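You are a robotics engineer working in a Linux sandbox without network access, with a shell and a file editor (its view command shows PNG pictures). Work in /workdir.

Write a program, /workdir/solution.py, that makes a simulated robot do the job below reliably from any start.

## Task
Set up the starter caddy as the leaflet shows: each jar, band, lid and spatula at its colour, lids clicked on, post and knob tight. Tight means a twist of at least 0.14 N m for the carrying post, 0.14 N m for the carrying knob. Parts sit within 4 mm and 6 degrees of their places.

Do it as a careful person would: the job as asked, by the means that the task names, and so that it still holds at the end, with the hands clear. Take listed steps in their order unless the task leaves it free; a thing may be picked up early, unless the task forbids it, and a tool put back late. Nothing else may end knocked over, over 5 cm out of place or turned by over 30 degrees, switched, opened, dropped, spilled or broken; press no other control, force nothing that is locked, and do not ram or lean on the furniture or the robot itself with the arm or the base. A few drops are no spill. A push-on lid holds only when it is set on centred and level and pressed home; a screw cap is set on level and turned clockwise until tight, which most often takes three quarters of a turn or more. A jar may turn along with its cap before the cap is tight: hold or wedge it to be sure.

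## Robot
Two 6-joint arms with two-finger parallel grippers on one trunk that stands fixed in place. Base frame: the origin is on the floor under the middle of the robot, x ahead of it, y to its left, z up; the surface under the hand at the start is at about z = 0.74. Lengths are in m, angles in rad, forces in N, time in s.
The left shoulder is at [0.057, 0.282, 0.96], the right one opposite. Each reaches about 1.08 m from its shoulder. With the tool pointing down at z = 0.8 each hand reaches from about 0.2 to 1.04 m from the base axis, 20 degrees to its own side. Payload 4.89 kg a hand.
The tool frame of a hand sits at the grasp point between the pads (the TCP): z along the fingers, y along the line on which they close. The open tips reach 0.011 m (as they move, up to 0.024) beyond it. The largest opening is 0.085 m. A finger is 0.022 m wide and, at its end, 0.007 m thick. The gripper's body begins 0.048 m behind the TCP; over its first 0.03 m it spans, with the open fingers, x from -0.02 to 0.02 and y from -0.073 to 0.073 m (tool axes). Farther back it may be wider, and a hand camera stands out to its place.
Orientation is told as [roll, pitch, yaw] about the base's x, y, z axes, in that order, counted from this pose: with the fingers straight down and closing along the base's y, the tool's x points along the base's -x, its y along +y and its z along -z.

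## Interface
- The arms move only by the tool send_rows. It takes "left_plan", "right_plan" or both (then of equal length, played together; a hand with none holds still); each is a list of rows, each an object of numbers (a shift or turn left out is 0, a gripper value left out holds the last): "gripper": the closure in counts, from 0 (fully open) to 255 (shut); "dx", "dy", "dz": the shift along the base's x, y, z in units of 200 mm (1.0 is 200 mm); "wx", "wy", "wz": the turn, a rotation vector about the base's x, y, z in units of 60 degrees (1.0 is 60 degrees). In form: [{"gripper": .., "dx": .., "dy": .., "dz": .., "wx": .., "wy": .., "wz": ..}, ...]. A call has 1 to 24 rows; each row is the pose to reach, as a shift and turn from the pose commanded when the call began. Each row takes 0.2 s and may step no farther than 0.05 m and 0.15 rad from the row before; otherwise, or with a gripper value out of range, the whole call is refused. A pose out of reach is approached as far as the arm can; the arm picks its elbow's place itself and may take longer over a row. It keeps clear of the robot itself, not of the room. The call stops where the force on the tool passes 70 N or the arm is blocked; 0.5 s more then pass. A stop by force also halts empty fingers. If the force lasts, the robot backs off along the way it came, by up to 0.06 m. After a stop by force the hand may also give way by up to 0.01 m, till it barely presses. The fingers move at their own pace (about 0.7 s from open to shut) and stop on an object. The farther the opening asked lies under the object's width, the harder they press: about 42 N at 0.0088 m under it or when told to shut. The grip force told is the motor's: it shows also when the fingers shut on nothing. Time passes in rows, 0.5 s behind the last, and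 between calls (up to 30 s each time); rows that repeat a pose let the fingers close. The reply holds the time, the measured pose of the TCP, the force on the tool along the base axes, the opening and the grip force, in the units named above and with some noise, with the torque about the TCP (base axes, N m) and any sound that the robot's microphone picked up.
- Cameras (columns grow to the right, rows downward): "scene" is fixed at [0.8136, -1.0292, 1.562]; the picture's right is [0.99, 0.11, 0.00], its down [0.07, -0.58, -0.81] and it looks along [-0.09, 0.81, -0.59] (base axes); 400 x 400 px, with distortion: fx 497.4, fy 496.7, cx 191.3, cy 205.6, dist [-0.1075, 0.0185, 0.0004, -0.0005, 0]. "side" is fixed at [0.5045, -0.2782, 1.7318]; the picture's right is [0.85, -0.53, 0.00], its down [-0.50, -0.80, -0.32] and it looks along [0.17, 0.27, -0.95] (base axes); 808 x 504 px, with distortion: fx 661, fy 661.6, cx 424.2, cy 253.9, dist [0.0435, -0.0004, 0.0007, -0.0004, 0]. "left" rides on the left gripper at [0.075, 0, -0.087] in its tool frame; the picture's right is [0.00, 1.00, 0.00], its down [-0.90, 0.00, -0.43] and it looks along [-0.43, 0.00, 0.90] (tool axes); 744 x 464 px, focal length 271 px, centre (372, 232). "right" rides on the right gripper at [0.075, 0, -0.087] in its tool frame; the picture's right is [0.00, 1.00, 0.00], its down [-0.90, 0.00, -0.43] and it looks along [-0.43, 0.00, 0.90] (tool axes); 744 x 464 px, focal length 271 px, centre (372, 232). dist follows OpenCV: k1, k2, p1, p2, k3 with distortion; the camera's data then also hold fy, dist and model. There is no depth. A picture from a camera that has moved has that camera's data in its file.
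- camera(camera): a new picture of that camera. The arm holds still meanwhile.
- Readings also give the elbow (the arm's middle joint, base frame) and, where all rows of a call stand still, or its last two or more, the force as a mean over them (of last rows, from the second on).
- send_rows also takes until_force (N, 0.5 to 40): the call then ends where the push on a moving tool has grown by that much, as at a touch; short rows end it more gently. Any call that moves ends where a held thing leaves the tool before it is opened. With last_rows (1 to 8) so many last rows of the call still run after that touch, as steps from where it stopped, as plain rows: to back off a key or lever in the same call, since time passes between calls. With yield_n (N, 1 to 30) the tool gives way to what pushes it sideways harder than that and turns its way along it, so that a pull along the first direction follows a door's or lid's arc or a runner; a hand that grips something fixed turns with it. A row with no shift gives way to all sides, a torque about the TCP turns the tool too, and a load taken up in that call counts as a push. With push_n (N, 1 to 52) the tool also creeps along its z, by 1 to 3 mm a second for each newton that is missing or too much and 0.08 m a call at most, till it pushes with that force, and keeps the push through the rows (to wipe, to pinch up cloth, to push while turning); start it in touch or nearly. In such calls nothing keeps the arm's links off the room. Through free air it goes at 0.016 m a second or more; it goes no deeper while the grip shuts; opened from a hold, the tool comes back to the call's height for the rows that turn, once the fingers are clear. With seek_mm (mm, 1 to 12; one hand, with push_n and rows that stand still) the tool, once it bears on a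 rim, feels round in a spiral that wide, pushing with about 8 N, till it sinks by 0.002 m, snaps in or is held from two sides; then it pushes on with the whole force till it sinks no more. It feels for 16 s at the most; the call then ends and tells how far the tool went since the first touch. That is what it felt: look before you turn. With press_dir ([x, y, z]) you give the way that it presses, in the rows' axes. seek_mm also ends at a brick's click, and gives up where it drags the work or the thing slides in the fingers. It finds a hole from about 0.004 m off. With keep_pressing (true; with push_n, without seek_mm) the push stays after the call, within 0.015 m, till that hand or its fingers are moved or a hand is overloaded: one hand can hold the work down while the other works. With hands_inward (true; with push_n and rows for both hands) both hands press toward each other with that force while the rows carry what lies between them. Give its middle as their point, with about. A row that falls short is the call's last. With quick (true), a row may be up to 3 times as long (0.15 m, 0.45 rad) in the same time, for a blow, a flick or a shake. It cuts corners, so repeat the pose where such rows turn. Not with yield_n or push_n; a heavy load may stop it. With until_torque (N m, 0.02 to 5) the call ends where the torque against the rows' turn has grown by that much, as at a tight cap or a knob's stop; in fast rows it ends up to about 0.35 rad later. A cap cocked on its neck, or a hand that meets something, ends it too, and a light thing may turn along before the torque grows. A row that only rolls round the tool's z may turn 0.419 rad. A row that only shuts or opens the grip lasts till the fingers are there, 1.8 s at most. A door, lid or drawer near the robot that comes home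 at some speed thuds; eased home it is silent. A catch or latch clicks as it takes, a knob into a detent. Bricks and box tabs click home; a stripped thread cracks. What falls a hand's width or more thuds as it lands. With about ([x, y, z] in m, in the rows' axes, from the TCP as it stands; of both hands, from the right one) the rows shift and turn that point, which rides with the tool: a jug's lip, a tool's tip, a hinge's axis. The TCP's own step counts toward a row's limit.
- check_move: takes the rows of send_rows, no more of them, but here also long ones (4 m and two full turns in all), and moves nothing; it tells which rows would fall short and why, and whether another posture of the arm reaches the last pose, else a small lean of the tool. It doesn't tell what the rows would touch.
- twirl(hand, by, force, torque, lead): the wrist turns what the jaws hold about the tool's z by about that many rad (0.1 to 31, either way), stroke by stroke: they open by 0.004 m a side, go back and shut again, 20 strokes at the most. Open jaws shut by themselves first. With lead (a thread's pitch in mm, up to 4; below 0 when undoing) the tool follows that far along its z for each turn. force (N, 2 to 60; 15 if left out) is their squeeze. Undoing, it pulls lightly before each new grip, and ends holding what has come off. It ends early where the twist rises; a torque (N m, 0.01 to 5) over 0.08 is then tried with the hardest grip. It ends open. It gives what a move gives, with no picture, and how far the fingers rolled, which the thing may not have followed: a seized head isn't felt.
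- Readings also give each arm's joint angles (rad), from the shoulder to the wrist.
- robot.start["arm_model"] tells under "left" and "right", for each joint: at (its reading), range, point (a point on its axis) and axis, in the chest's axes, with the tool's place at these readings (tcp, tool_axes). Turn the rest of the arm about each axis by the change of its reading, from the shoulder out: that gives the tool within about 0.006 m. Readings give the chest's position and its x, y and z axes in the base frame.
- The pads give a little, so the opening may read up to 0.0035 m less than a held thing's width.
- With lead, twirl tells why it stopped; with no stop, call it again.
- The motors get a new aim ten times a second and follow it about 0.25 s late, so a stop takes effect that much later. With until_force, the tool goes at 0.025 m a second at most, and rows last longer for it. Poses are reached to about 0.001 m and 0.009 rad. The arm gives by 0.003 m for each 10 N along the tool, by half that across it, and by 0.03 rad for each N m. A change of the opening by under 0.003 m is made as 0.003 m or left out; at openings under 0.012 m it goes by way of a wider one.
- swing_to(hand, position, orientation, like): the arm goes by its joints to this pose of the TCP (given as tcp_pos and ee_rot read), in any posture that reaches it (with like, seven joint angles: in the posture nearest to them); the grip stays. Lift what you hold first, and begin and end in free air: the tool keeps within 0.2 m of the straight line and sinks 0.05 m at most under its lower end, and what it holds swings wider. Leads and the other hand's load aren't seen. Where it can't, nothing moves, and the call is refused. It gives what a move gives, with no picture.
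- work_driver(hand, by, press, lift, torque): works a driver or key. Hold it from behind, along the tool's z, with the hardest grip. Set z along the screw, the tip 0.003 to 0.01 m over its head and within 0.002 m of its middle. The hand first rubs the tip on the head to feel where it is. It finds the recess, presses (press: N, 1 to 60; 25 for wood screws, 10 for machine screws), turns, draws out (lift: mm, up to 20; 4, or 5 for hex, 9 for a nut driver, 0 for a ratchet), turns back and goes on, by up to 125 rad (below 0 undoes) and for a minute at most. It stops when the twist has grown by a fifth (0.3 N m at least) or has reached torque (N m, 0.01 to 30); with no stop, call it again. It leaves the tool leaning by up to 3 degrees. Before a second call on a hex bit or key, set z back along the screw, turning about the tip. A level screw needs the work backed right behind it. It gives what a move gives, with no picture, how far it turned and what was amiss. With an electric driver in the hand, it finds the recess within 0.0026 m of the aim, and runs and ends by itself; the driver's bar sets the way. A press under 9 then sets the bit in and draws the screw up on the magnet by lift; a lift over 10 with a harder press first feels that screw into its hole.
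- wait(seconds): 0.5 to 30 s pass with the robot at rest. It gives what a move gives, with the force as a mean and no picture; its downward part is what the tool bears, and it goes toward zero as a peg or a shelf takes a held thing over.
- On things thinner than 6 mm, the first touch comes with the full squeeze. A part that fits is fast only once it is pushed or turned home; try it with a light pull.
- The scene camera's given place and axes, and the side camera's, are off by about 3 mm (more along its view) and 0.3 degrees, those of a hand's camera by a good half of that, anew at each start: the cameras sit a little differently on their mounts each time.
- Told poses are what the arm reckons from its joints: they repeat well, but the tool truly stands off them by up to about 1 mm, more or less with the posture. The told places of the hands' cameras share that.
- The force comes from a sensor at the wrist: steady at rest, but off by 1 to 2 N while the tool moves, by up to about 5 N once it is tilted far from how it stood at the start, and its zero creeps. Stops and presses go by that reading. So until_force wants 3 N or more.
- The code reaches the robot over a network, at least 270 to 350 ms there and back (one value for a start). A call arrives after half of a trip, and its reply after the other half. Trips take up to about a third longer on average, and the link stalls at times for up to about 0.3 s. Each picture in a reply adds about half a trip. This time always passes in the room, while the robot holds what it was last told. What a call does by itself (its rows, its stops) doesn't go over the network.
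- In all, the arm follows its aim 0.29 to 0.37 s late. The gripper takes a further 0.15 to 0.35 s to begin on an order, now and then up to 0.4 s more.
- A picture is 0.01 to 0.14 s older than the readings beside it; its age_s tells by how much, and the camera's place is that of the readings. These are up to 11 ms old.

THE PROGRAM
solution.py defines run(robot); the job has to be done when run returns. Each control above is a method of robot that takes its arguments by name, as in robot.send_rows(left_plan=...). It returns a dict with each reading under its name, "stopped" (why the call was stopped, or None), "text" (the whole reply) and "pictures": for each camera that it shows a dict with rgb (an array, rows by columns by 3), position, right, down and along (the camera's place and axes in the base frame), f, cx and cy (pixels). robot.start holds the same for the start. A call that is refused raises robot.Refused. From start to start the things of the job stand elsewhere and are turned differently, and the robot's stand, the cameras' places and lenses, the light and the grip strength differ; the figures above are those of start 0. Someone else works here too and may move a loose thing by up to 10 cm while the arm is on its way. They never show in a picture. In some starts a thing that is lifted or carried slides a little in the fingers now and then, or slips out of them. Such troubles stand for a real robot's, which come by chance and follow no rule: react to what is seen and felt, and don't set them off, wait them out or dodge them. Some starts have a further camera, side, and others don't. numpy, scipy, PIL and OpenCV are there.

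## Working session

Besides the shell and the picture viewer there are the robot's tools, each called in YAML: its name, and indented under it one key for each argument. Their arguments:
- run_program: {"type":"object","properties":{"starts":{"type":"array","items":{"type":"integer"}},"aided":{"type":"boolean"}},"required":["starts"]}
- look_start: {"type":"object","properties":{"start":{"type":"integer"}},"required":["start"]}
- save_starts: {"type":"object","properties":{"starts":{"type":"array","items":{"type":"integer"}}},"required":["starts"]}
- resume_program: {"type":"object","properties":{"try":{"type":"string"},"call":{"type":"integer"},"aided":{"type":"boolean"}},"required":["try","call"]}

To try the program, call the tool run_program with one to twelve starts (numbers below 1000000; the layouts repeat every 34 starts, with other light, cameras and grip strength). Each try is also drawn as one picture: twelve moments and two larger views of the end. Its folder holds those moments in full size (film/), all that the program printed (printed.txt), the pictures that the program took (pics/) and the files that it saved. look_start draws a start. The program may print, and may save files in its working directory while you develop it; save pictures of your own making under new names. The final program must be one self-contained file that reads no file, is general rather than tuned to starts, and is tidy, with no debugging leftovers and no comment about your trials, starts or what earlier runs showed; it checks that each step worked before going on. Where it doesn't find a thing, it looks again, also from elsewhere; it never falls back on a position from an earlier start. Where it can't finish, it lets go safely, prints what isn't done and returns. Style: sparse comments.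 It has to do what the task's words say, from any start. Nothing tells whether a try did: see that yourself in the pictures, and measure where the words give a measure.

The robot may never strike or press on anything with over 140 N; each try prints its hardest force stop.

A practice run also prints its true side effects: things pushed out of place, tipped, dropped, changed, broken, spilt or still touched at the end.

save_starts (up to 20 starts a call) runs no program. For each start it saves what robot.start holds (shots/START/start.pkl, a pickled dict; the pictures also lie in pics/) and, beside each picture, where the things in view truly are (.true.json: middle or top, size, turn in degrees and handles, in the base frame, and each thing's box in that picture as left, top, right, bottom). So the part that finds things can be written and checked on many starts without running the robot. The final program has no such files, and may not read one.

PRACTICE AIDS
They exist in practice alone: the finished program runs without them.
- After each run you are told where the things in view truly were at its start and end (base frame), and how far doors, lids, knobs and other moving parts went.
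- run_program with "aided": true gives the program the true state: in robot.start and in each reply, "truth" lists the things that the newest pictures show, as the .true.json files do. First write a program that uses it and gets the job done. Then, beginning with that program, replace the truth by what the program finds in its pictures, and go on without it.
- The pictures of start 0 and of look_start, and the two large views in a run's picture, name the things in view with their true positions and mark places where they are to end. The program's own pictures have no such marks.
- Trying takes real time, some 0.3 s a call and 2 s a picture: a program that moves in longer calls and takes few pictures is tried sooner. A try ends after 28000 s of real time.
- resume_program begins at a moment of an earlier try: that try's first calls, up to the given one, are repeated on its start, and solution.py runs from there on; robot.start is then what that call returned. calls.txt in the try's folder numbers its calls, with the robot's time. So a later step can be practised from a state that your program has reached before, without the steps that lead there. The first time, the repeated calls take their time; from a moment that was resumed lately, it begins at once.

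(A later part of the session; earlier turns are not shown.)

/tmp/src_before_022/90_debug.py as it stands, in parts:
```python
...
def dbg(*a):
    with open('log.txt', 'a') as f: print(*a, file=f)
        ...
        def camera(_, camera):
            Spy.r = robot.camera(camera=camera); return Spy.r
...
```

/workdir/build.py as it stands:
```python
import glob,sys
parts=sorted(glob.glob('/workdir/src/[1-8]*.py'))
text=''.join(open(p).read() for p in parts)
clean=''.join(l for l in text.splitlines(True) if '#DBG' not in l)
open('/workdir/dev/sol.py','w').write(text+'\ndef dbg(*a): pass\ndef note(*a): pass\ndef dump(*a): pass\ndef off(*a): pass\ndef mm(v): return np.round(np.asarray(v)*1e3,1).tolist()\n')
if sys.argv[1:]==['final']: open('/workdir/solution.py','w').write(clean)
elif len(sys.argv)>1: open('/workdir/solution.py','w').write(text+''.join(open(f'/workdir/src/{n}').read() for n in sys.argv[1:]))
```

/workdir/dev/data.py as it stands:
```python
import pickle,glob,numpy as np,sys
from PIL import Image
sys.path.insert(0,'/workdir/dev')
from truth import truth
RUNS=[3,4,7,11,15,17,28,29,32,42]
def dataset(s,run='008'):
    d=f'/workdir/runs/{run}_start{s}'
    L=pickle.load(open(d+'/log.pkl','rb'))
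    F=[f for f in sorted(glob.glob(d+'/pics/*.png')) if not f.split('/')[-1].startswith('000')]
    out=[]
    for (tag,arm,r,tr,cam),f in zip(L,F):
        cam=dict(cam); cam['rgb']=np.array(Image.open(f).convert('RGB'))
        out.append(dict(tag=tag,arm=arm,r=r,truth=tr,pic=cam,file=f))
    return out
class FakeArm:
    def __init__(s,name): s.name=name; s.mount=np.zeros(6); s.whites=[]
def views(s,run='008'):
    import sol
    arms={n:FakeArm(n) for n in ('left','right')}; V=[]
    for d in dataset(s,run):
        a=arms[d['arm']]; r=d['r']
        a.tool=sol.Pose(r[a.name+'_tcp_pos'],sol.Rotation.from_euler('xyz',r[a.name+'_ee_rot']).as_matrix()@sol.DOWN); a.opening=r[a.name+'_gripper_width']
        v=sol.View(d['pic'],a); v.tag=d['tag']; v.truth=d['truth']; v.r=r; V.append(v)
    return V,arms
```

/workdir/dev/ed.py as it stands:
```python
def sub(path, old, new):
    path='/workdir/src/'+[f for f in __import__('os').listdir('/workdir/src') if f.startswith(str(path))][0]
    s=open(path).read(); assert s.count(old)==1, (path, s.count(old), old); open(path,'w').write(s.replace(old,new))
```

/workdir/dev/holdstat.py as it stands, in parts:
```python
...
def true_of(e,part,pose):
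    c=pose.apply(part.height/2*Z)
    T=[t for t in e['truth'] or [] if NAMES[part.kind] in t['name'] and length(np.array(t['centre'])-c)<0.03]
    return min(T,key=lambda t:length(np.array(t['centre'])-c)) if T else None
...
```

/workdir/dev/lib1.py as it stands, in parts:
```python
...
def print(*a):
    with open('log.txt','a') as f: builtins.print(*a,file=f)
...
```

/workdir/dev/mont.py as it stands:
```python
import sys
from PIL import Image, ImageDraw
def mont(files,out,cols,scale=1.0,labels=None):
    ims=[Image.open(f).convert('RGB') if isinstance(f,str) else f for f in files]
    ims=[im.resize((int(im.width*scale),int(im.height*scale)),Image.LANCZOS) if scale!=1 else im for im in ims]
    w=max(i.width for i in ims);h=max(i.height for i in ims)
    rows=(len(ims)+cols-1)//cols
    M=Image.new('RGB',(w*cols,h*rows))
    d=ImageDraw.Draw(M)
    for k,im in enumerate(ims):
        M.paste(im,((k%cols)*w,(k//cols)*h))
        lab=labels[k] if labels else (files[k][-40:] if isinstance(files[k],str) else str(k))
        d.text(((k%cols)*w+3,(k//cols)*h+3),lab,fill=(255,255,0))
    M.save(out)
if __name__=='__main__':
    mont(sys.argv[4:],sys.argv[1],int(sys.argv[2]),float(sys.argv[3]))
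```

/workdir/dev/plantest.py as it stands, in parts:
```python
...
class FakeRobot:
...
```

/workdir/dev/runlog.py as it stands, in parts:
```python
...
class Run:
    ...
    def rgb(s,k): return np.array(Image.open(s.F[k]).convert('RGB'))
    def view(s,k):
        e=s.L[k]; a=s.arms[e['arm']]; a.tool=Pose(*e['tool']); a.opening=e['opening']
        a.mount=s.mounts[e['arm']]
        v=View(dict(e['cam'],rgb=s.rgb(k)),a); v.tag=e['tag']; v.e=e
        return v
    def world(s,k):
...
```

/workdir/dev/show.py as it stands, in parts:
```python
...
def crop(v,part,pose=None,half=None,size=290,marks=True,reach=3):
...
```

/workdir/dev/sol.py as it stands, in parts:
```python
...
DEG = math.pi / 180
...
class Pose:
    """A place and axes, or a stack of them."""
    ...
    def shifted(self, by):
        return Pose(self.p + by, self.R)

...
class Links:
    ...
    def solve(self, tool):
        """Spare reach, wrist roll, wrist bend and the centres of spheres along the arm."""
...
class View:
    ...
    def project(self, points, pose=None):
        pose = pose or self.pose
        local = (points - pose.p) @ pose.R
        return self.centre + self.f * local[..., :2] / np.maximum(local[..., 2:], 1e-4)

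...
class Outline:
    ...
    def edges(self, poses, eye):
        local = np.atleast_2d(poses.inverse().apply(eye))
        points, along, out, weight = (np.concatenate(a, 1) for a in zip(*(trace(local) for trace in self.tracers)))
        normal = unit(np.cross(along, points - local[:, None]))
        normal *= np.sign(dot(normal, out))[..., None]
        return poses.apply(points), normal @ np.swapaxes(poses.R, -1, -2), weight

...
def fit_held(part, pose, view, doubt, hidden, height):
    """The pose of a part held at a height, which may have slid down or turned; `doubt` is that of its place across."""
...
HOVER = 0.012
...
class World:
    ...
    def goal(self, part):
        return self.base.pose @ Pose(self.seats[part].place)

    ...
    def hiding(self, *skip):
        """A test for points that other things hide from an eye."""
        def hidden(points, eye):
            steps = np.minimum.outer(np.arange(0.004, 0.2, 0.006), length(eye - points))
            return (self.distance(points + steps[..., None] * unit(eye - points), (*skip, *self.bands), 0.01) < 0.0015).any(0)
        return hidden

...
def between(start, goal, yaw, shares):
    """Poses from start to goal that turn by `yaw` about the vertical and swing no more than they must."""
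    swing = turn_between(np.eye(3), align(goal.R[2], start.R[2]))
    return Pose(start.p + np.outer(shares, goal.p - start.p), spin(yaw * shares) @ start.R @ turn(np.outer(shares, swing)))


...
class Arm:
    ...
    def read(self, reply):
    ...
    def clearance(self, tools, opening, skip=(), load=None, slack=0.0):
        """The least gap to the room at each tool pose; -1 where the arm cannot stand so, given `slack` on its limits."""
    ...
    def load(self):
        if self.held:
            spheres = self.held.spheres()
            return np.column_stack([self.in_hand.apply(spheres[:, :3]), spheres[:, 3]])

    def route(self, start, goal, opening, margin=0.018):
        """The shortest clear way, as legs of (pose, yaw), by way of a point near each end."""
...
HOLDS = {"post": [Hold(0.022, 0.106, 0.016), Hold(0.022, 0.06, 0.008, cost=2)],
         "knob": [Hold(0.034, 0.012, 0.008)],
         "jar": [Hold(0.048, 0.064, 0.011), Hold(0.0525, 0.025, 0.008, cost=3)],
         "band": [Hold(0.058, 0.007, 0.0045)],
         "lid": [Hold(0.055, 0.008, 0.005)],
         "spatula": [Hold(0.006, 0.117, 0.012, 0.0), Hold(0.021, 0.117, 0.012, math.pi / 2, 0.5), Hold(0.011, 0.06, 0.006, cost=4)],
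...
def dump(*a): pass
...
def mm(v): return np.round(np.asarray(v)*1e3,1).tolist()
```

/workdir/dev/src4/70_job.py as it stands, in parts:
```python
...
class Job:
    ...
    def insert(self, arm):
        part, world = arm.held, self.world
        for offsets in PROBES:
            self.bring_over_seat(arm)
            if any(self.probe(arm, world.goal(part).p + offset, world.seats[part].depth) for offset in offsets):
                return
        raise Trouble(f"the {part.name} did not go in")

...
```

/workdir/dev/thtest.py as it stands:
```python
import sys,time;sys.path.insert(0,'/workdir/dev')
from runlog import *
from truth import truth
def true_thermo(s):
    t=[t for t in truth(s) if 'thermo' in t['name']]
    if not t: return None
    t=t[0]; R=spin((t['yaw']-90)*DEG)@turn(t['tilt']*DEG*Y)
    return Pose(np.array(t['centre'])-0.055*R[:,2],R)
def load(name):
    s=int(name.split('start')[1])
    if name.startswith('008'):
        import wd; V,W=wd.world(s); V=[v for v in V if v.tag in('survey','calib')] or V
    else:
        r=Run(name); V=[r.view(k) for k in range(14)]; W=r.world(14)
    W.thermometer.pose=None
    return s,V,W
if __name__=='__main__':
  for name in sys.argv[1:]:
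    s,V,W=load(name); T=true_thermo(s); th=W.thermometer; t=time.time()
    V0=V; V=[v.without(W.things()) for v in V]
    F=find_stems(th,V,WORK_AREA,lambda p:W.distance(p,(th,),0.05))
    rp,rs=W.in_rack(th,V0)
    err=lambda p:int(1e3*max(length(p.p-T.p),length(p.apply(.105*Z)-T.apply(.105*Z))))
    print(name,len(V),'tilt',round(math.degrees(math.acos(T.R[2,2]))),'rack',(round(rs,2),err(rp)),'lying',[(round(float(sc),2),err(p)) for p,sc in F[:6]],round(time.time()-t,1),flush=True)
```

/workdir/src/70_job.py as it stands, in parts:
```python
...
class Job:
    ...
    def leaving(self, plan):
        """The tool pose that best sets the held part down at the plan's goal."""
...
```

```bash
cd /workdir; grep "confirm .* spatula\|spatula t " runs/023_start165/log.txt runs/023_start137/log.txt | cut -c6-150; python - <<'E'
import sys;sys.path.insert(0,'/workdir/dev')
from runlog import *
a=Run('023_start153'); b=Run('023_start143'); c=Run('023_start136')
ims=[]
for r,k in ((a,126),(a,127),(b,123),(b,134),(c,38),(c,39)):
    im=Image.fromarray(r.rgb(k)).crop((172,0,572,380)).resize((500,475),Image.LANCZOS); ImageDraw.Draw(im).text((3,3),f"{k} {r.L[k]['tag']}",fill=(255,0,255)); ims.append(im)
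mont(ims,'/tmp/a.png',3)
E
```

```text
023_start165/log.txt:blue spatula t 1149 right lean 7 w 21.0 39.0 cost 1.9 
023_start165/log.txt:  confirm blue spatula 93 0.93 0.9 [0.4, 0.3, -0.3] [-2.4, 0.4] mid [0.3, 0.3] 2 
023_start165/log.txt:green spatula t 1202 right lean 0 w 21.0 39.0 cost 0.7 
023_start165/log.txt:  confirm green spatula 98 0.93 0.75 [0.9, -0.1, -0.1] [-2.9, 1.0] mid [0.7, -0.2] -1 
023_start165/log.txt:yellow spatula t 1249 right lean 15 w 6.0 16.0 cost 1.4 
023_start165/log.txt:  confirm yellow spatula 103 0.75 0.88 [0.1, 0.1, 0.2] [3.6, 4.9] mid [0.5, 0.3] 0 
023_start165/log.txt:red spatula t 1301 right lean 0 w 21.0 39.0 cost 0.7 
023_start165/log.txt:  confirm red spatula 108 0.87 0.7 [0.5, 0.2, -0.1] [1.5, -1.1] mid [0.6, -0.1] -1 
023_start165/log.txt:  confirm blue spatula 120 0.82 0.89 [0.3, 0.2, -0.7] [3.8, -0.9] mid [0.6, -0.1] 3 
023_start165/log.txt:  confirm green spatula 120 0.85 0.79 [0.7, -0.2, -0.4] [-1.2, -0.6] mid [0.5, -0.3] -1 
023_start165/log.txt:  confirm yellow spatula 120 0.87 0.78 [0.2, 0.1, -0.6] [-0.2, 4.1] mid [0.2, 0.3] 0 
023_start165/log.txt:  confirm red spatula 120 0.86 0.81 [0.3, 0.4, -1.0] [2.6, -7.5] mid [0.4, -0.3] -5 
023_start165/log.txt:red spatula t 1469 right lean 0 w 6.0 24.0 cost 0.0 
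023_start165/log.txt:  confirm red spatula 128 0.57 0.5 [0.1, 0.2, -0.0] [-0.3, 1.5] mid [0.1, 0.3] 1 
023_start165/log.txt:  confirm blue spatula 129 0.83 0.88 [-0.1, 0.0, 0.1] [3.5, -1.9] mid [0.5, -0.1] 3 
023_start165/log.txt:  confirm green spatula 129 0.86 0.77 [0.1, -0.1, 0.0] [-1.1, 0.1] mid [0.6, -0.4] -1 
023_start165/log.txt:  confirm yellow spatula 129 0.86 0.79 [-0.0, -0.0, 0.1] [-1.2, 3.5] mid [0.1, 0.3] 0 
023_start165/log.txt:  confirm red spatula 129 0.83 0.79 [-0.3, 0.7, -1.1] [3.5, -6.0] mid [-0.0, 0.3] -1 
023_start137/log.txt:blue spatula t 1124 right lean 15 w 21.0 39.0 cost 1.3 
023_start137/log.txt:  confirm blue spatula 92 0.92 0.82 [0.1, -0.2, 0.1] [-1.3, -1.0] mid [0.2, -0.2] -1 
023_start137/log.txt:green spatula t 1174 right lean 0 w 21.0 39.0 cost 0.6 
023_start137/log.txt:  confirm green spatula 97 0.93 0.94 [-0.7, 0.2, 0.3] [8.1, 4.7] mid [-0.5, 0.3] -1 
023_start137/log.txt:yellow spatula t 1216 right lean 22 w 21.0 39.0 cost 2.0 
023_start137/log.txt:  confirm yellow spatula 102 0.91 0.89 [-0.6, 0.4, 0.4] [2.3, 1.8] mid [-0.7, 0.1] 0 
023_start137/log.txt:red spatula t 1266 right lean 7 w 21.0 39.0 cost 0.9 
023_start137/log.txt:  confirm red spatula 107 0.87 0.86 [0.4, -0.0, 0.1] [4.3, 4.1] mid [0.3, 0.6] -1 
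023_start137/log.txt:  confirm blue spatula 118 0.77 0.82 [0.3, -0.3, -0.3] [-0.9, -5.9] mid [0.6, -0.3] 1 
023_start137/log.txt:  confirm green spatula 118 0.86 0.93 [-0.4, 1.0, -0.4] [0.5, -3.6] mid [-0.8, 0.3] -3 
023_start137/log.txt:  confirm yellow spatula 118 0.76 0.8 [-0.3, 0.4, -0.5] [-0.3, -1.4] mid [-0.5, 0.0] 0 
023_start137/log.txt:  confirm red spatula 118 0.8 0.85 [0.1, 0.0, -0.5] [1.0, -1.2] mid [0.2, 0.1] -2 
```

View /tmp/a.png

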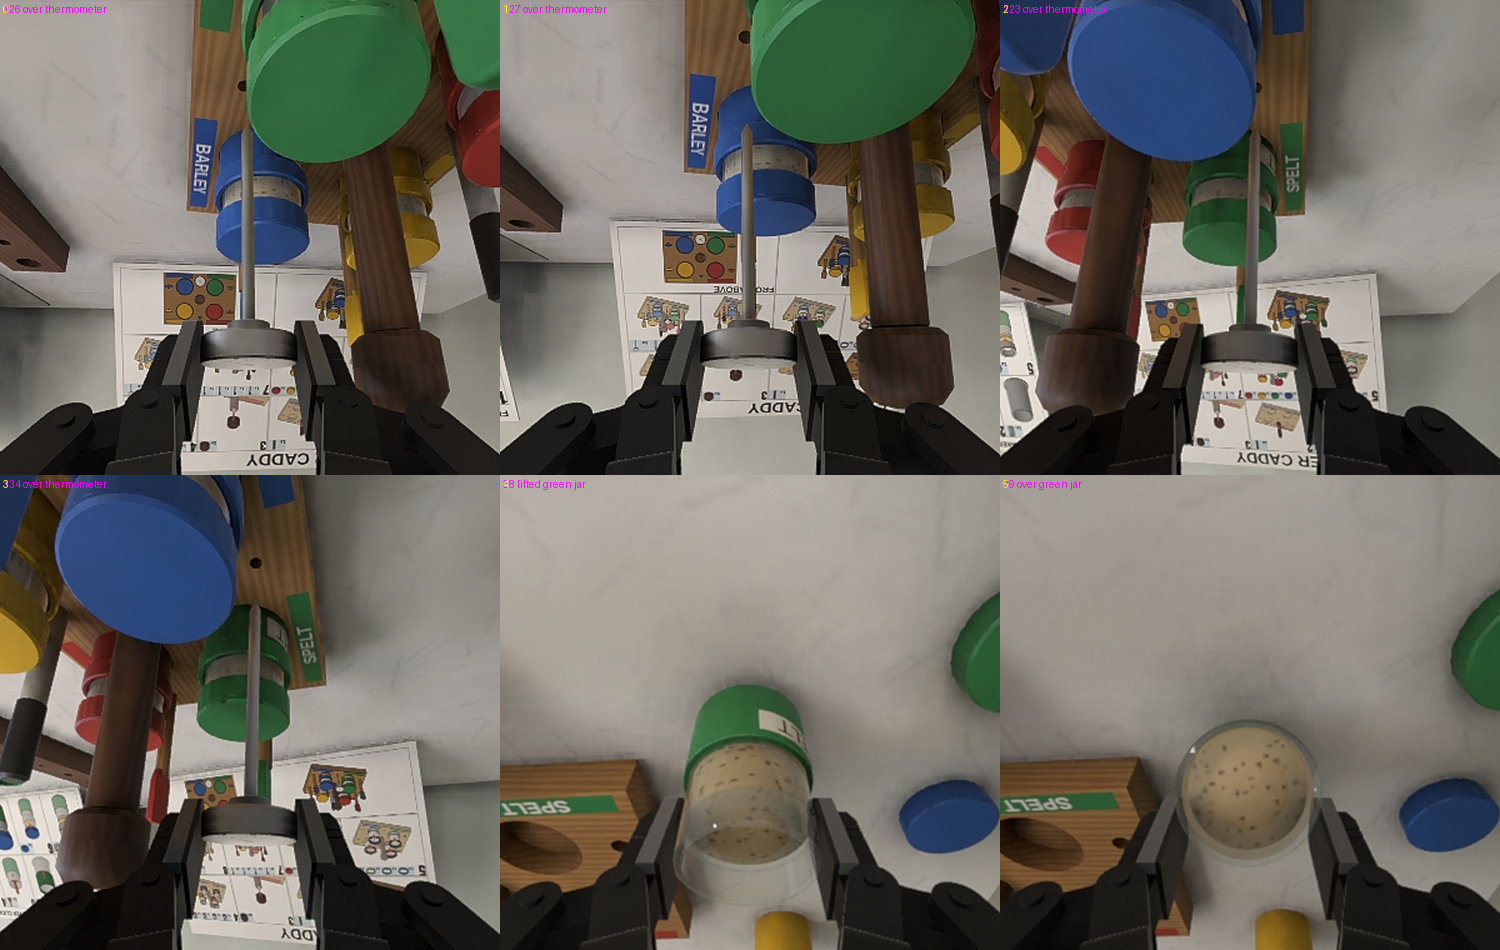

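```bash
cd /workdir; cat dev/thhold2.py; cat > /tmp/t3.py <<'E'
import sys;sys.path.insert(0,'/workdir/dev')
from plantest import *
r=Run('023_start136'); e=r.L[38]; W=r.world(38)
FakeRobot.start.setdefault('text',''); FakeRobot.start.setdefault('stopped',None)
arm=Arm(FakeRobot,'right',W); arm.tool=arm.aim=Pose(*e['tool']); arm.opening=e['opening']; arm.held=W.named['green jar']; arm.in_hand=Pose(*e['in_hand'])
class P: pass
p=P(); p.arm=arm; p.part=arm.held; p.hold=HOLDS['jar'][0]; p.halfway=False; p.goal=W.goal(p.part); p.depth=W.seats[p.part].depth
j=Job.__new__(Job); j.world=W
over=j.leaving(p).shifted((p.depth+HOVER)*Z)
legs=arm.route(arm.aim,over,arm.opening); a=arm.aim
print('start',mm(a.p),np.round(a.R[:,2],2),[np.round(x,2) for x in arm.links.solve(a)[:3]])
for pose,yaw in legs:
    print(mm(pose.p),round(yaw/DEG),np.round(pose.R[:,2],2))
    q=between(a,pose,yaw,np.linspace(0,1,8)); s=arm.links.solve(q); print('  ',*[np.round(x,2) for x in s[:3]], mm(arm.clearance(q,arm.opening,(arm.held,),arm.load())),sep='\n     '); a=pose
print({k:mm(v[0]) for k,v in e['world']['parts'].items() if 'jar' in k})
print(e['time'],r.L[39]['time'],mm(r.L[39]['tool'][0]))
E
python /tmp/t3.py; awk '$2>590 && $2<640' runs/023_start136/calls.txt | tr '\n' ';'; ls runs/023_start136/film
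```

```text
import sys;sys.path.insert(0,'/workdir/dev')
from runlog import *
from holdstat import true_of
import sol, inspect
rows=[]
for d in [d for p in sys.argv[1:] for d in sorted(glob.glob('/workdir/runs/'+p))]:
    L=pickle.load(open(d+'/log.pkl','rb')); ks=[k for k,e in enumerate(L) if e.get('held')=='thermometer' and e['tag']]
    if not ks: continue
    r=Run(d.split('/')[-1]); n=0
    for k in ks:
        e=r.L[k]; first=e['tag'].startswith('lifted')
        n=0 if first else n+1
        if n>3: continue
        v=r.view(k); W=r.world(k); th=W.thermometer
        if first: ih=Pose(*e['in_hand']); ih0=ih; at=0.105 if e['opening']>0.02 else 0.078
        p0=v.tool@ih; th.pose=p0
        extra=(at,) if 'height' in inspect.signature(fit_held).parameters else ()
        p1,q=fit_held(th,p0,v,0.002 if first else 0.0003,W.hiding(th),*extra)
        p=p1 if first or p1.R[2,2]<0.9 else swung_to_tip(p1,v.without([make_box(W.goal(th).shifted(0.022*Z),(0.001,0.001),0)]))
        ih=v.tool.inverse()@p
        t=true_of(e,th,p); er=lambda p: np.round((np.array(t['centre'])-p.apply(0.055*Z))@v.tool.R*1e3,1) if t else ''
        print(d[-11:].replace('start',''),k,e['tag'][:1],'q',round(q,2),'lean',round(math.degrees(math.acos(-ih.R[2,2]))),'dial',np.round((ih.apply(DIAL)-ih0.apply(DIAL))*1e3,1),'turn',np.round(turn_between(p0.R,p1.R)@v.tool.R/DEG,1),'sw',np.round(turn_between(p1.R,p.R)@v.tool.R/DEG,1)[1],er(p),flush=True)
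start [462.0, 41.7, 826.2] [ 0.19  0.16 -0.97] [np.float64(0.37), np.float64(-0.07), np.float64(0.02)]
[462.0, 41.7, 861.2] 0 [ 0.19  0.16 -0.97]
  
     [0.37 0.37 0.37 0.37 0.37 0.37 0.37 0.37]
     [-0.07 -0.07 -0.07 -0.07 -0.07 -0.07 -0.07 -0.07]
     [0.02 0.02 0.02 0.02 0.02 0.02 0.02 0.02]
     [30.0, 30.0, 30.0, 30.0, 30.0, 30.0, 30.0, 30.0]
[586.3, 32.9, 866.1] 0 [ 0.19  0.16 -0.97]
  
     [0.37 0.35 0.34 0.33 0.32 0.31 0.3  0.28]
     [-0.07 -0.09 -0.11 -0.13 -0.15 -0.16 -0.18 -0.2 ]
     [0.02 0.03 0.03 0.03 0.04 0.04 0.05 0.05]
     [30.0, 30.0, 25.9, 21.5, 21.9, 22.6, 23.3, 24.0]
[603.5, -8.7, 854.1] 0 [ 0.19  0.16 -0.97]
  
     [0.28 0.29 0.29 0.29 0.29 0.29 0.3  0.3 ]
     [-0.2  -0.21 -0.22 -0.23 -0.24 -0.25 -0.26 -0.27]
     [0.05 0.05 0.06 0.06 0.06 0.06 0.07 0.07]
     [24.0, 22.3, 20.6, 18.9, 17.1, 15.4, 13.7, 12.0]
{'blue jar': [675.0, -78.9, 750.0], 'green jar': [463.8, 43.4, 752.1], 'yellow jar': [622.5, 217.8, 740.0], 'red jar': [543.3, -114.9, 740.0]}
601.8 616.8 [461.9, 42.2, 827.7]
154 591.3 s send_rows;155 592.7 s send_rows;156 594.2 s send_rows;157 595.7 s send_rows;158 597.1 s send_rows;159 598.5 s send_rows;160 600.3 s send_rows;161 601.8 s send_rows;162 602.2 s camera;163 604.4 s send_rows;164 606.7 s send_rows;165 609.0 s send_rows;166 610.5 s send_rows;167 613.1 s send_rows;168 614.4 s send_rows;169 616.8 s send_rows;170 617.2 s camera;171 619.0 s send_rows;172 620.3 s send_rows;173 621.8 s send_rows;174 623.1 s send_rows;175 624.9 s send_rows;176 626.5 s send_rows;177 628.6 s send_rows;178 631.2 s send_rows;179 631.7 s camera;180 635.0 s send_rows;181 635.4 s camera;00_0s.png
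01_46s.png
02_71s.png
03_146s.png
04_269s.png
05_407s.png
06_629s.png
07_776s.png
08_1074s.png
09_1471s.png
10_1634s.png
11_1835s.png
```

```bash
cd /workdir; python dev/resume.py 023_start136 38; cat > src/91_exp.py <<'E'


def run(robot):
    np.set_printoptions(precision=2, suppress=True, linewidth=200)
    dbg(robot.start['text'])
    for c in ('scene', 'right'): robot.camera(camera=c)
    dbg(robot.wait(seconds=0.5)['text'])
E
python build.py 90_debug.py 92_state.py 91_exp.py
```

```text
call 162 lifted green jar
```

resume_program:
  try: "023_start136"
  call: 166
  aided: true

```text
start 136: the program ran to its end; ended at 613 s after 3 calls; force stops 0; side effects: caddy jar spelt is still touched; picture: runs/025_start136/film.png
truly, at the start (base frame, m): caddy base middle [0.672, -0.012, 0.76], turned -46.0 degrees; rye starter jar middle [0.543, -0.114, 0.779], turned 125.0 degrees; level band middle [0.769, -0.159, 0.746], turned -52.0 degrees; jar spatula middle [0.841, -0.22, 0.812], turned -45.0 degrees; wheat starter jar middle [0.623, 0.219, 0.779], turned 149.0 degrees; level band middle [0.697, -0.238, 0.746], turned 91.0 degrees; jar spatula middle [0.93, -0.131, 0.812], turned -45.0 degrees; spelt starter jar middle [0.464, 0.044, 0.779], turned -107.0 degrees; level band middle [0.832, 0.039, 0.746], turned -18.0 degrees; jar spatula middle [0.781, -0.279, 0.812], turned -45.0 degrees; barley starter jar middle [0.552, 0.117, 0.779], turned -71.0 degrees; level band middle [0.83, -0.104, 0.746], turned -123.0 degrees; jar spatula middle [0.87, -0.19, 0.812], turned -45.0 degrees; long thermometer middle [0.752, -0.312, 0.75], turned -154.0 degrees; marker pen middle [0.811, -0.25, 0.81], turned -45.0 degrees; jar lid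 middle [0.698, 0.306, 0.748], turned 99.0 degrees
truly, at the end (base frame, m): caddy base middle [0.671, -0.013, 0.76], turned -46.0 degrees; rye starter jar middle [0.543, -0.114, 0.779], turned 125.0 degrees; level band middle [0.769, -0.159, 0.746], turned -52.0 degrees; jar spatula middle [0.841, -0.22, 0.812], turned -45.0 degrees; wheat starter jar middle [0.623, 0.219, 0.779], turned 149.0 degrees; level band middle [0.697, -0.238, 0.746], turned 91.0 degrees; jar spatula middle [0.93, -0.131, 0.812], turned -45.0 degrees; spelt starter jar middle [0.596, -0.004, 0.806], turned -138.0 degrees; level band middle [0.832, 0.039, 0.746], turned -18.0 degrees; jar spatula middle [0.781, -0.279, 0.812], turned -45.0 degrees; barley starter jar middle [0.676, -0.078, 0.789], turned -71.0 degrees; level band middle [0.83, -0.104, 0.746], turned -123.0 degrees; jar spatula middle [0.87, -0.19, 0.812], turned -45.0 degrees; long thermometer middle [0.752, -0.312, 0.75], turned -154.0 degrees; marker pen middle [0.811, -0.25, 0.81], turned -45.0 degrees; jar lid middle [0.698, 0.306, 0.748], turned 99.0 degrees
```

```bash
cd /workdir; grep -v "^left\|chest" runs/025_start136/log.txt | cut -c1-200; python - <<'E'
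import sys;sys.path.insert(0,'/workdir/dev')
from PIL import Image
import glob
from show import mont
F=sorted(glob.glob('/workdir/runs/025_start136/pics/*.png'),key=lambda f:int(f.split('/')[-1].split('_')[0]))[-2:]
print(F)
mont([Image.open(F[0]).convert('RGB').crop((80,90,240,250)).resize((560,560),Image.LANCZOS),Image.open(F[1]).convert('RGB').crop((172,0,572,400)).resize((560,560))],'/tmp/a.png',2)
E
```

```text
time: 610.5
right_tcp_pos: [0.6041, -0.0075, 0.858]
right_ee_rot: [0.0, -0.269, 0.522]
right_wrist_force: [3.6, 5.8, 17.2]
right_mean force: [3.46, 5.84, 17.02]
right_wrist_torque: [0.38, 0.11, -0.19]
right_gripper_width: 0.0489
right_gripper_force: 25.0
right_joint angles: [0.443, 0.532, 0.0, 1.768, 2.569, 1.55, -0.075]
right_elbow: [0.2521, -0.321, 1.326]
right joints allow a turn about the tool's z of: [3.142, -2.967]
time: 613.2
right_tcp_pos: [0.6042, -0.0077, 0.858]
right_ee_rot: [0.0, -0.269, 0.522]
right_wrist_force: [3.7, 5.3, 16.8]
right_mean force: [3.6, 5.34, 17.02]
right_wrist_torque: [0.37, 0.11, -0.18]
right_gripper_width: 0.0489
right_gripper_force: 24.7
right_joint angles: [0.443, 0.532, 0.0, 1.768, 2.569, 1.55, -0.075]
right_elbow: [0.2521, -0.321, 1.326]
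['/workdir/runs/025_start136/pics/199_scene.png', '/workdir/runs/025_start136/pics/200_right.png']
```

View /tmp/a.png

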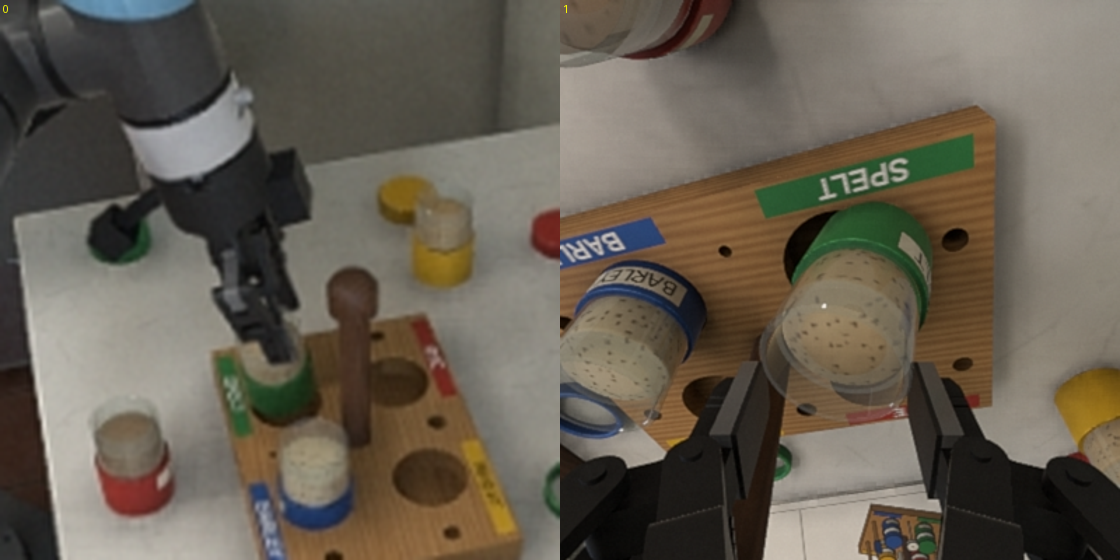

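```bash
cd /workdir; python - <<'E'
import glob,re,numpy as np
n=0
for f in sorted(glob.glob('runs/01[39]_*/log.txt')+glob.glob('runs/02[23]_*/log.txt')):
    part=None; out=[]
    for l in open(f):
        m=re.match(r'(\S.*?) t \d+ ',l)
        if m: part=m[1]; k=0
        m=re.match(r'  hold (\d+) (\S+) (\[.*?\]) (\S+)',l)
        if m:
            k+=1; d=np.array(eval(m[3])); n+=1
            if (np.linalg.norm(d)>3.2 or float(m[4])>3 or float(m[2])<0.4) and k<4: out.append(f"{part.split()[-1][:4]}#{k}:{np.linalg.norm(d):.0f}mm/{float(m[4]):.0f}d/q{m[2]}")
        if 'slipped' in l: out.append('SLIP-'+l.split(' slipped')[0].split()[-1][:4])
    if out: print(f.split('/')[1].replace('start',''),' '.join(out[:14]))
print(n)
E
```

```text
Traceback (most recent call last):
  File "<stdin>", line 11, in <module>
ValueError: could not convert string to float: '|'
```

```bash
cd /workdir; cat > dev/slides.py <<'E'
import glob,re,sys,numpy as np
n=0
for f in [f for p in sys.argv[1:] for f in sorted(glob.glob(f'/workdir/runs/{p}/log.txt'))]:
    part=None; out=[]
    for l in open(f):
        m=re.match(r'(\S.*?) t \d+ ',l)
        if m: part=m[1]; k=0
        m=re.match(r'  hold (\d+) (\S+) (\[.*?\]) ([\d.]+)',l)
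        if m:
            k+=1; d=np.array(eval(m[3])); n+=1
            if (np.linalg.norm(d)>3.2 or float(m[4])>3 or float(m[2])<0.4) and k<4: out.append(f"{part.split()[-1][:4]}#{k}:{np.linalg.norm(d):.0f}mm/{float(m[4]):.0f}d/q{m[2]}")
        if 'slipped' in l: out.append('SLIP-'+l.split(' slipped')[0].split()[-1][:4])
    if out: print(f.split('/')[-2].replace('start',''),' '.join(out[:14]))
print(n)
E
python dev/slides.py '019*' '02[23]*'
```

```text
019_39 jar#2:5mm/0d/q0.7 spat#2:4mm/1d/q0.65
019_52 ther#1:5mm/0d/q0.59 ther#2:8mm/1d/q0.72 ther#1:8mm/0d/q0.58
019_53 ther#2:2mm/0d/q0.1 ther#2:2mm/0d/q0.09 ther#2:0mm/0d/q0.03 ther#3:2mm/0d/q0.17
019_59 band#2:3mm/3d/q0.36 band#3:4mm/4d/q0.69 SLIP-band SLIP-pen
019_60 SLIP-lid spat#2:3mm/0d/q0.89 ther#1:12mm/0d/q0.61
019_67 SLIP-spat
019_71 SLIP-jar SLIP-jar
019_76 SLIP-lid spat#2:4mm/0d/q0.78
019_79 post#1:1mm/0d/q0.39 post#3:0mm/0d/q0.24 SLIP-post jar#2:5mm/5d/q0.5 jar#2:6mm/5d/q0.64 jar#3:7mm/6d/q0.65 jar#2:12mm/11d/q0.47 jar#3:11mm/9d/q0.53 jar#2:4mm/0d/q0.53 spat#1:3mm/2d/q0.67 jar#2:6mm/0d/q0.66 jar#2:5mm/1d/q0.63 jar#2:4mm/4d/q0.69 jar#2:4mm/0d/q0.67
022_110 knob#2:0mm/0d/q0.39
022_111 jar#2:0mm/0d/q0.24
022_117 SLIP-jar SLIP-spat SLIP-spat
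022_118 SLIP-ther
022_121 jar#1:7mm/0d/q0.57 ther#1:4mm/1d/q0.57 ther#1:12mm/1d/q0.6
022_123 jar#2:0mm/0d/q0.36 SLIP-jar
022_132 post#1:5mm/0d/q0.69 post#2:7mm/0d/q0.67
023_136 jar#2:0mm/0d/q0.0 jar#2:5mm/0d/q0.69 SLIP-jar SLIP-spat
023_137 pen#2:0mm/0d/q0.17
023_139 ther#1:5mm/0d/q0.71
023_142 pen#3:0mm/0d/q0.01
023_144 SLIP-jar SLIP-lid
023_153 jar#2:0mm/0d/q0.15 ther#3:3mm/0d/q0.7
1858
```

```bash
cd /workdir; python - <<'E'
import sys,re;sys.path.insert(0,'/workdir/dev')
from runlog import *
ims=[]
for name in ('022_start111','022_start123','023_start137','023_start142','023_start153','022_start110'):
    r=Run(name); L=open(r.d+'/log.txt').read().split('\n')
    i=[i for i,l in enumerate(L) if (m:=re.match(r'  hold (\d+) (\S+)',l)) and float(m[2])<0.4][0]
    k=int(L[i].split()[1]); print(name); print('\n'.join(l[:150] for l in L[i-1:i+5] if 'base' not in l))
    v=r.view(k); W=r.world(k); p=W.named[r.L[k]['held']]; pose=v.tool@Pose(*r.L[k]['in_hand'])
    im=Image.fromarray(r.rgb(k)).resize((744*2,464*2),Image.LANCZOS); d=ImageDraw.Draw(im)
    for o in p.outlines:
        if o.exact:
            pts,_,w=o.edges(pose,v.pose.p)
            for x,y in (v.project(pts[0][w[0]>0.3])+0.5)*2: d.ellipse((x-1.5,y-1.5,x+1.5,y+1.5),fill=(255,0,255))
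    im=im.crop((494,180,994,680)); ImageDraw.Draw(im).text((3,3),f"{name} {k}",fill=(255,0,255)); ims.append(im)
mont(ims,'/tmp/a.png',3)
E
```

```text
022_start111
  hold 33 0.77 [0.2, -0.3, -0.0] 0.0 
  hold 34 0.24 [0.1, -0.0, 0.0] 0.0 
  probe [0.0, 0.0] [0.2, -0.4] 4 True height -0.1 of 18.0 [0.3, -0.2] [-0.3, 1.3, -1.0]
  confirm blue jar 35 0.73 0.55 [-0.2, -0.1, -0.0] [-1.3, 3.7] mid [-0.3, -0.1]  
022_start123
  hold 33 0.82 [0.2, 0.1, 0.0] 0.0 
  hold 34 0.36 [0.0, -0.0, 0.0] 0.0 
  probe [0.0, 0.0] [0.1, -0.1] 4 True height 0.3 of 18.0 [0.7, -0.5] [-0.3, -0.2, -0.2]
  confirm blue jar 35 0.62 0.32 [-0.3, -0.2, 0.0] [-1.3, -1.0] mid [-0.1, -0.4]  
023_start137
  hold 110 0.98 [-0.8, 0.3, -0.1] 0.0 
  hold 111 0.17 [-0.0, 0.0, -0.1] 0.0 
  probe [0.0, 0.0] [0.1, -0.2] 4 True height 0.1 of 22.0 [0.1, 0.0] [-0.1, -0.4, 1.2]
  confirm pen 112 0.7 0.96 [0.0, 0.0, 0.3] [3.3, 0.2] mid [0.1, 0.2]  
023_start142
  hold 112 0.01 [-0.0, -0.0, -0.0] 0.0 
  probe [0.0, 0.0] [0.0, 0.1] 4 True height -0.9 of 22.0 [0.3, -0.1] [-0.5, -0.1, 0.7]
  confirm pen 113 0.69 0.97 [-0.0, -0.1, 0.2] [-0.7, -0.2] mid [0.1, -0.1]  
023_start153
  hold 37 0.78 [0.1, -0.0, 0.0] 0.0 
  hold 38 0.15 [0.1, -0.2, 0.0] 0.0 
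  probe [0.0, 0.0] [0.3, -0.1] 4 True height 0.6 of 18.0 [0.2, -0.1] [-1.3, 0.6, 1.2]
  confirm green jar 39 0.48 0.21 [-0.2, -0.0, -0.0] [-3.5, -0.5] mid [-0.3, 0.2]  
022_start110
  hold 27 0.91 [-0.4, -0.1, -0.1] 0.0 
  hold 28 0.39 [0.1, 0.1, 0.0] 0.0 
  probe [0.0, 0.0] [-0.2, 0.2] 4 True height -0.2 of 4.7 [0.4, 0.1] [0.3, -0.5, 0.5]
  confirm knob 29 0.62 0.58 [0.3, -0.1, 0.1] [0.8, 0.2] mid [-0.1, 0.3]  
```

View /tmp/a.png

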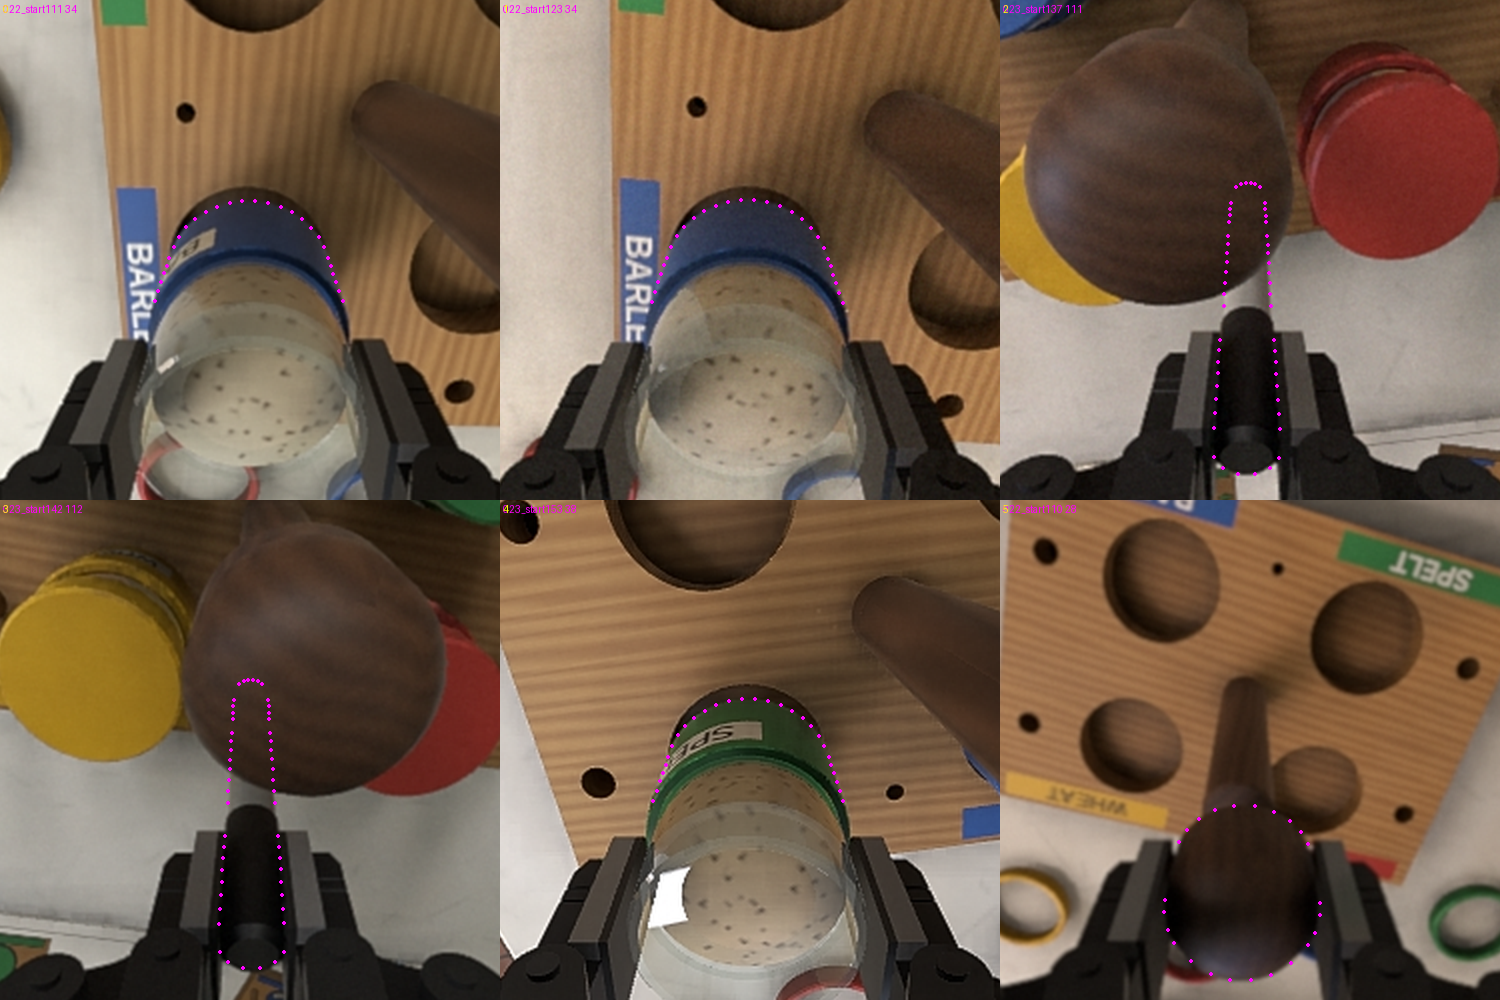

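```bash
cd /workdir; grep -n "HOVER" src/*.py | cut -c1-170; python - <<'E'
import sys; sys.path.insert(0,'dev')
from ed import sub
sub(40,'HOVER = 0.012','HOVER = 0.018')
sub(70,'HOVER + 0.016 * slender','HOVER + 0.01 * slender')
sub(35,'(0.002, 0.0045, 0.007, 0.011)','(0.002, 0.0045, 0.007, 0.011, 0.015)')
E
python build.py
cat > dev/swingcache.py <<'E'
import sys;sys.path.insert(0,'/workdir/dev')
from runlog import *
from holdstat import true_of
out=[]
for d in [d for p in sys.argv[1:] for d in sorted(glob.glob('/workdir/runs/'+p))]:
    try: L=pickle.load(open(d+'/log.pkl','rb'))
    except Exception: continue
    ks=[k for k,e in enumerate(L) if e.get('held')=='thermometer' and e['tag'].startswith('over') and L[k-1]['tag'].startswith('lifted')]
    if not ks: continue
    r=Run(d.split('/')[-1]); n=0
    for k in ks:
        e=r.L[k]; v=r.view(k); W=r.world(k); th=W.thermometer
        p0=v.tool@Pose(*e['in_hand']); th.pose=p0
        if p0.R[2,2]<0.9 or n>2: continue
        n+=1; at=0.105 if e['opening']>0.02 else 0.078
        p1,q=fit_held(th,p0,v,0.0003,W.hiding(th),at); t=true_of(e,th,p1)
        out.append((d.split('/')[-1],k,at,(p1.p,p1.R),q,t and t['centre']))
pickle.dump(out,open('/tmp/swing.pkl','wb')); print(len(out))
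E
python dev/swingcache.py '019*' '02[23]*'
```

```text
src/40_world.py:7:HOVER = 0.012
src/40_world.py:130:        lifts = np.arange(HOVER, 0.075, 0.002)
src/60_grasp.py:96:        cost, rolls = rate(self.arm, self.part, poses, poses @ self.tools[rows], self.hold.width, self.hold.width + 0.01, depth + HOVER)
src/70_job.py:199:        arm.held, arm.held_width, plan.origin = part, arm.opening, (part.pose, max(0, lift - HOVER))
src/70_job.py:216:        cost, roll = rate(arm, part, poses, tools, width, width + 0.01, plan.depth + HOVER, 0.004)
src/70_job.py:226:            over = self.leaving(plan).shifted((plan.depth + HOVER + 0.016 * slender) * Z)
43
```

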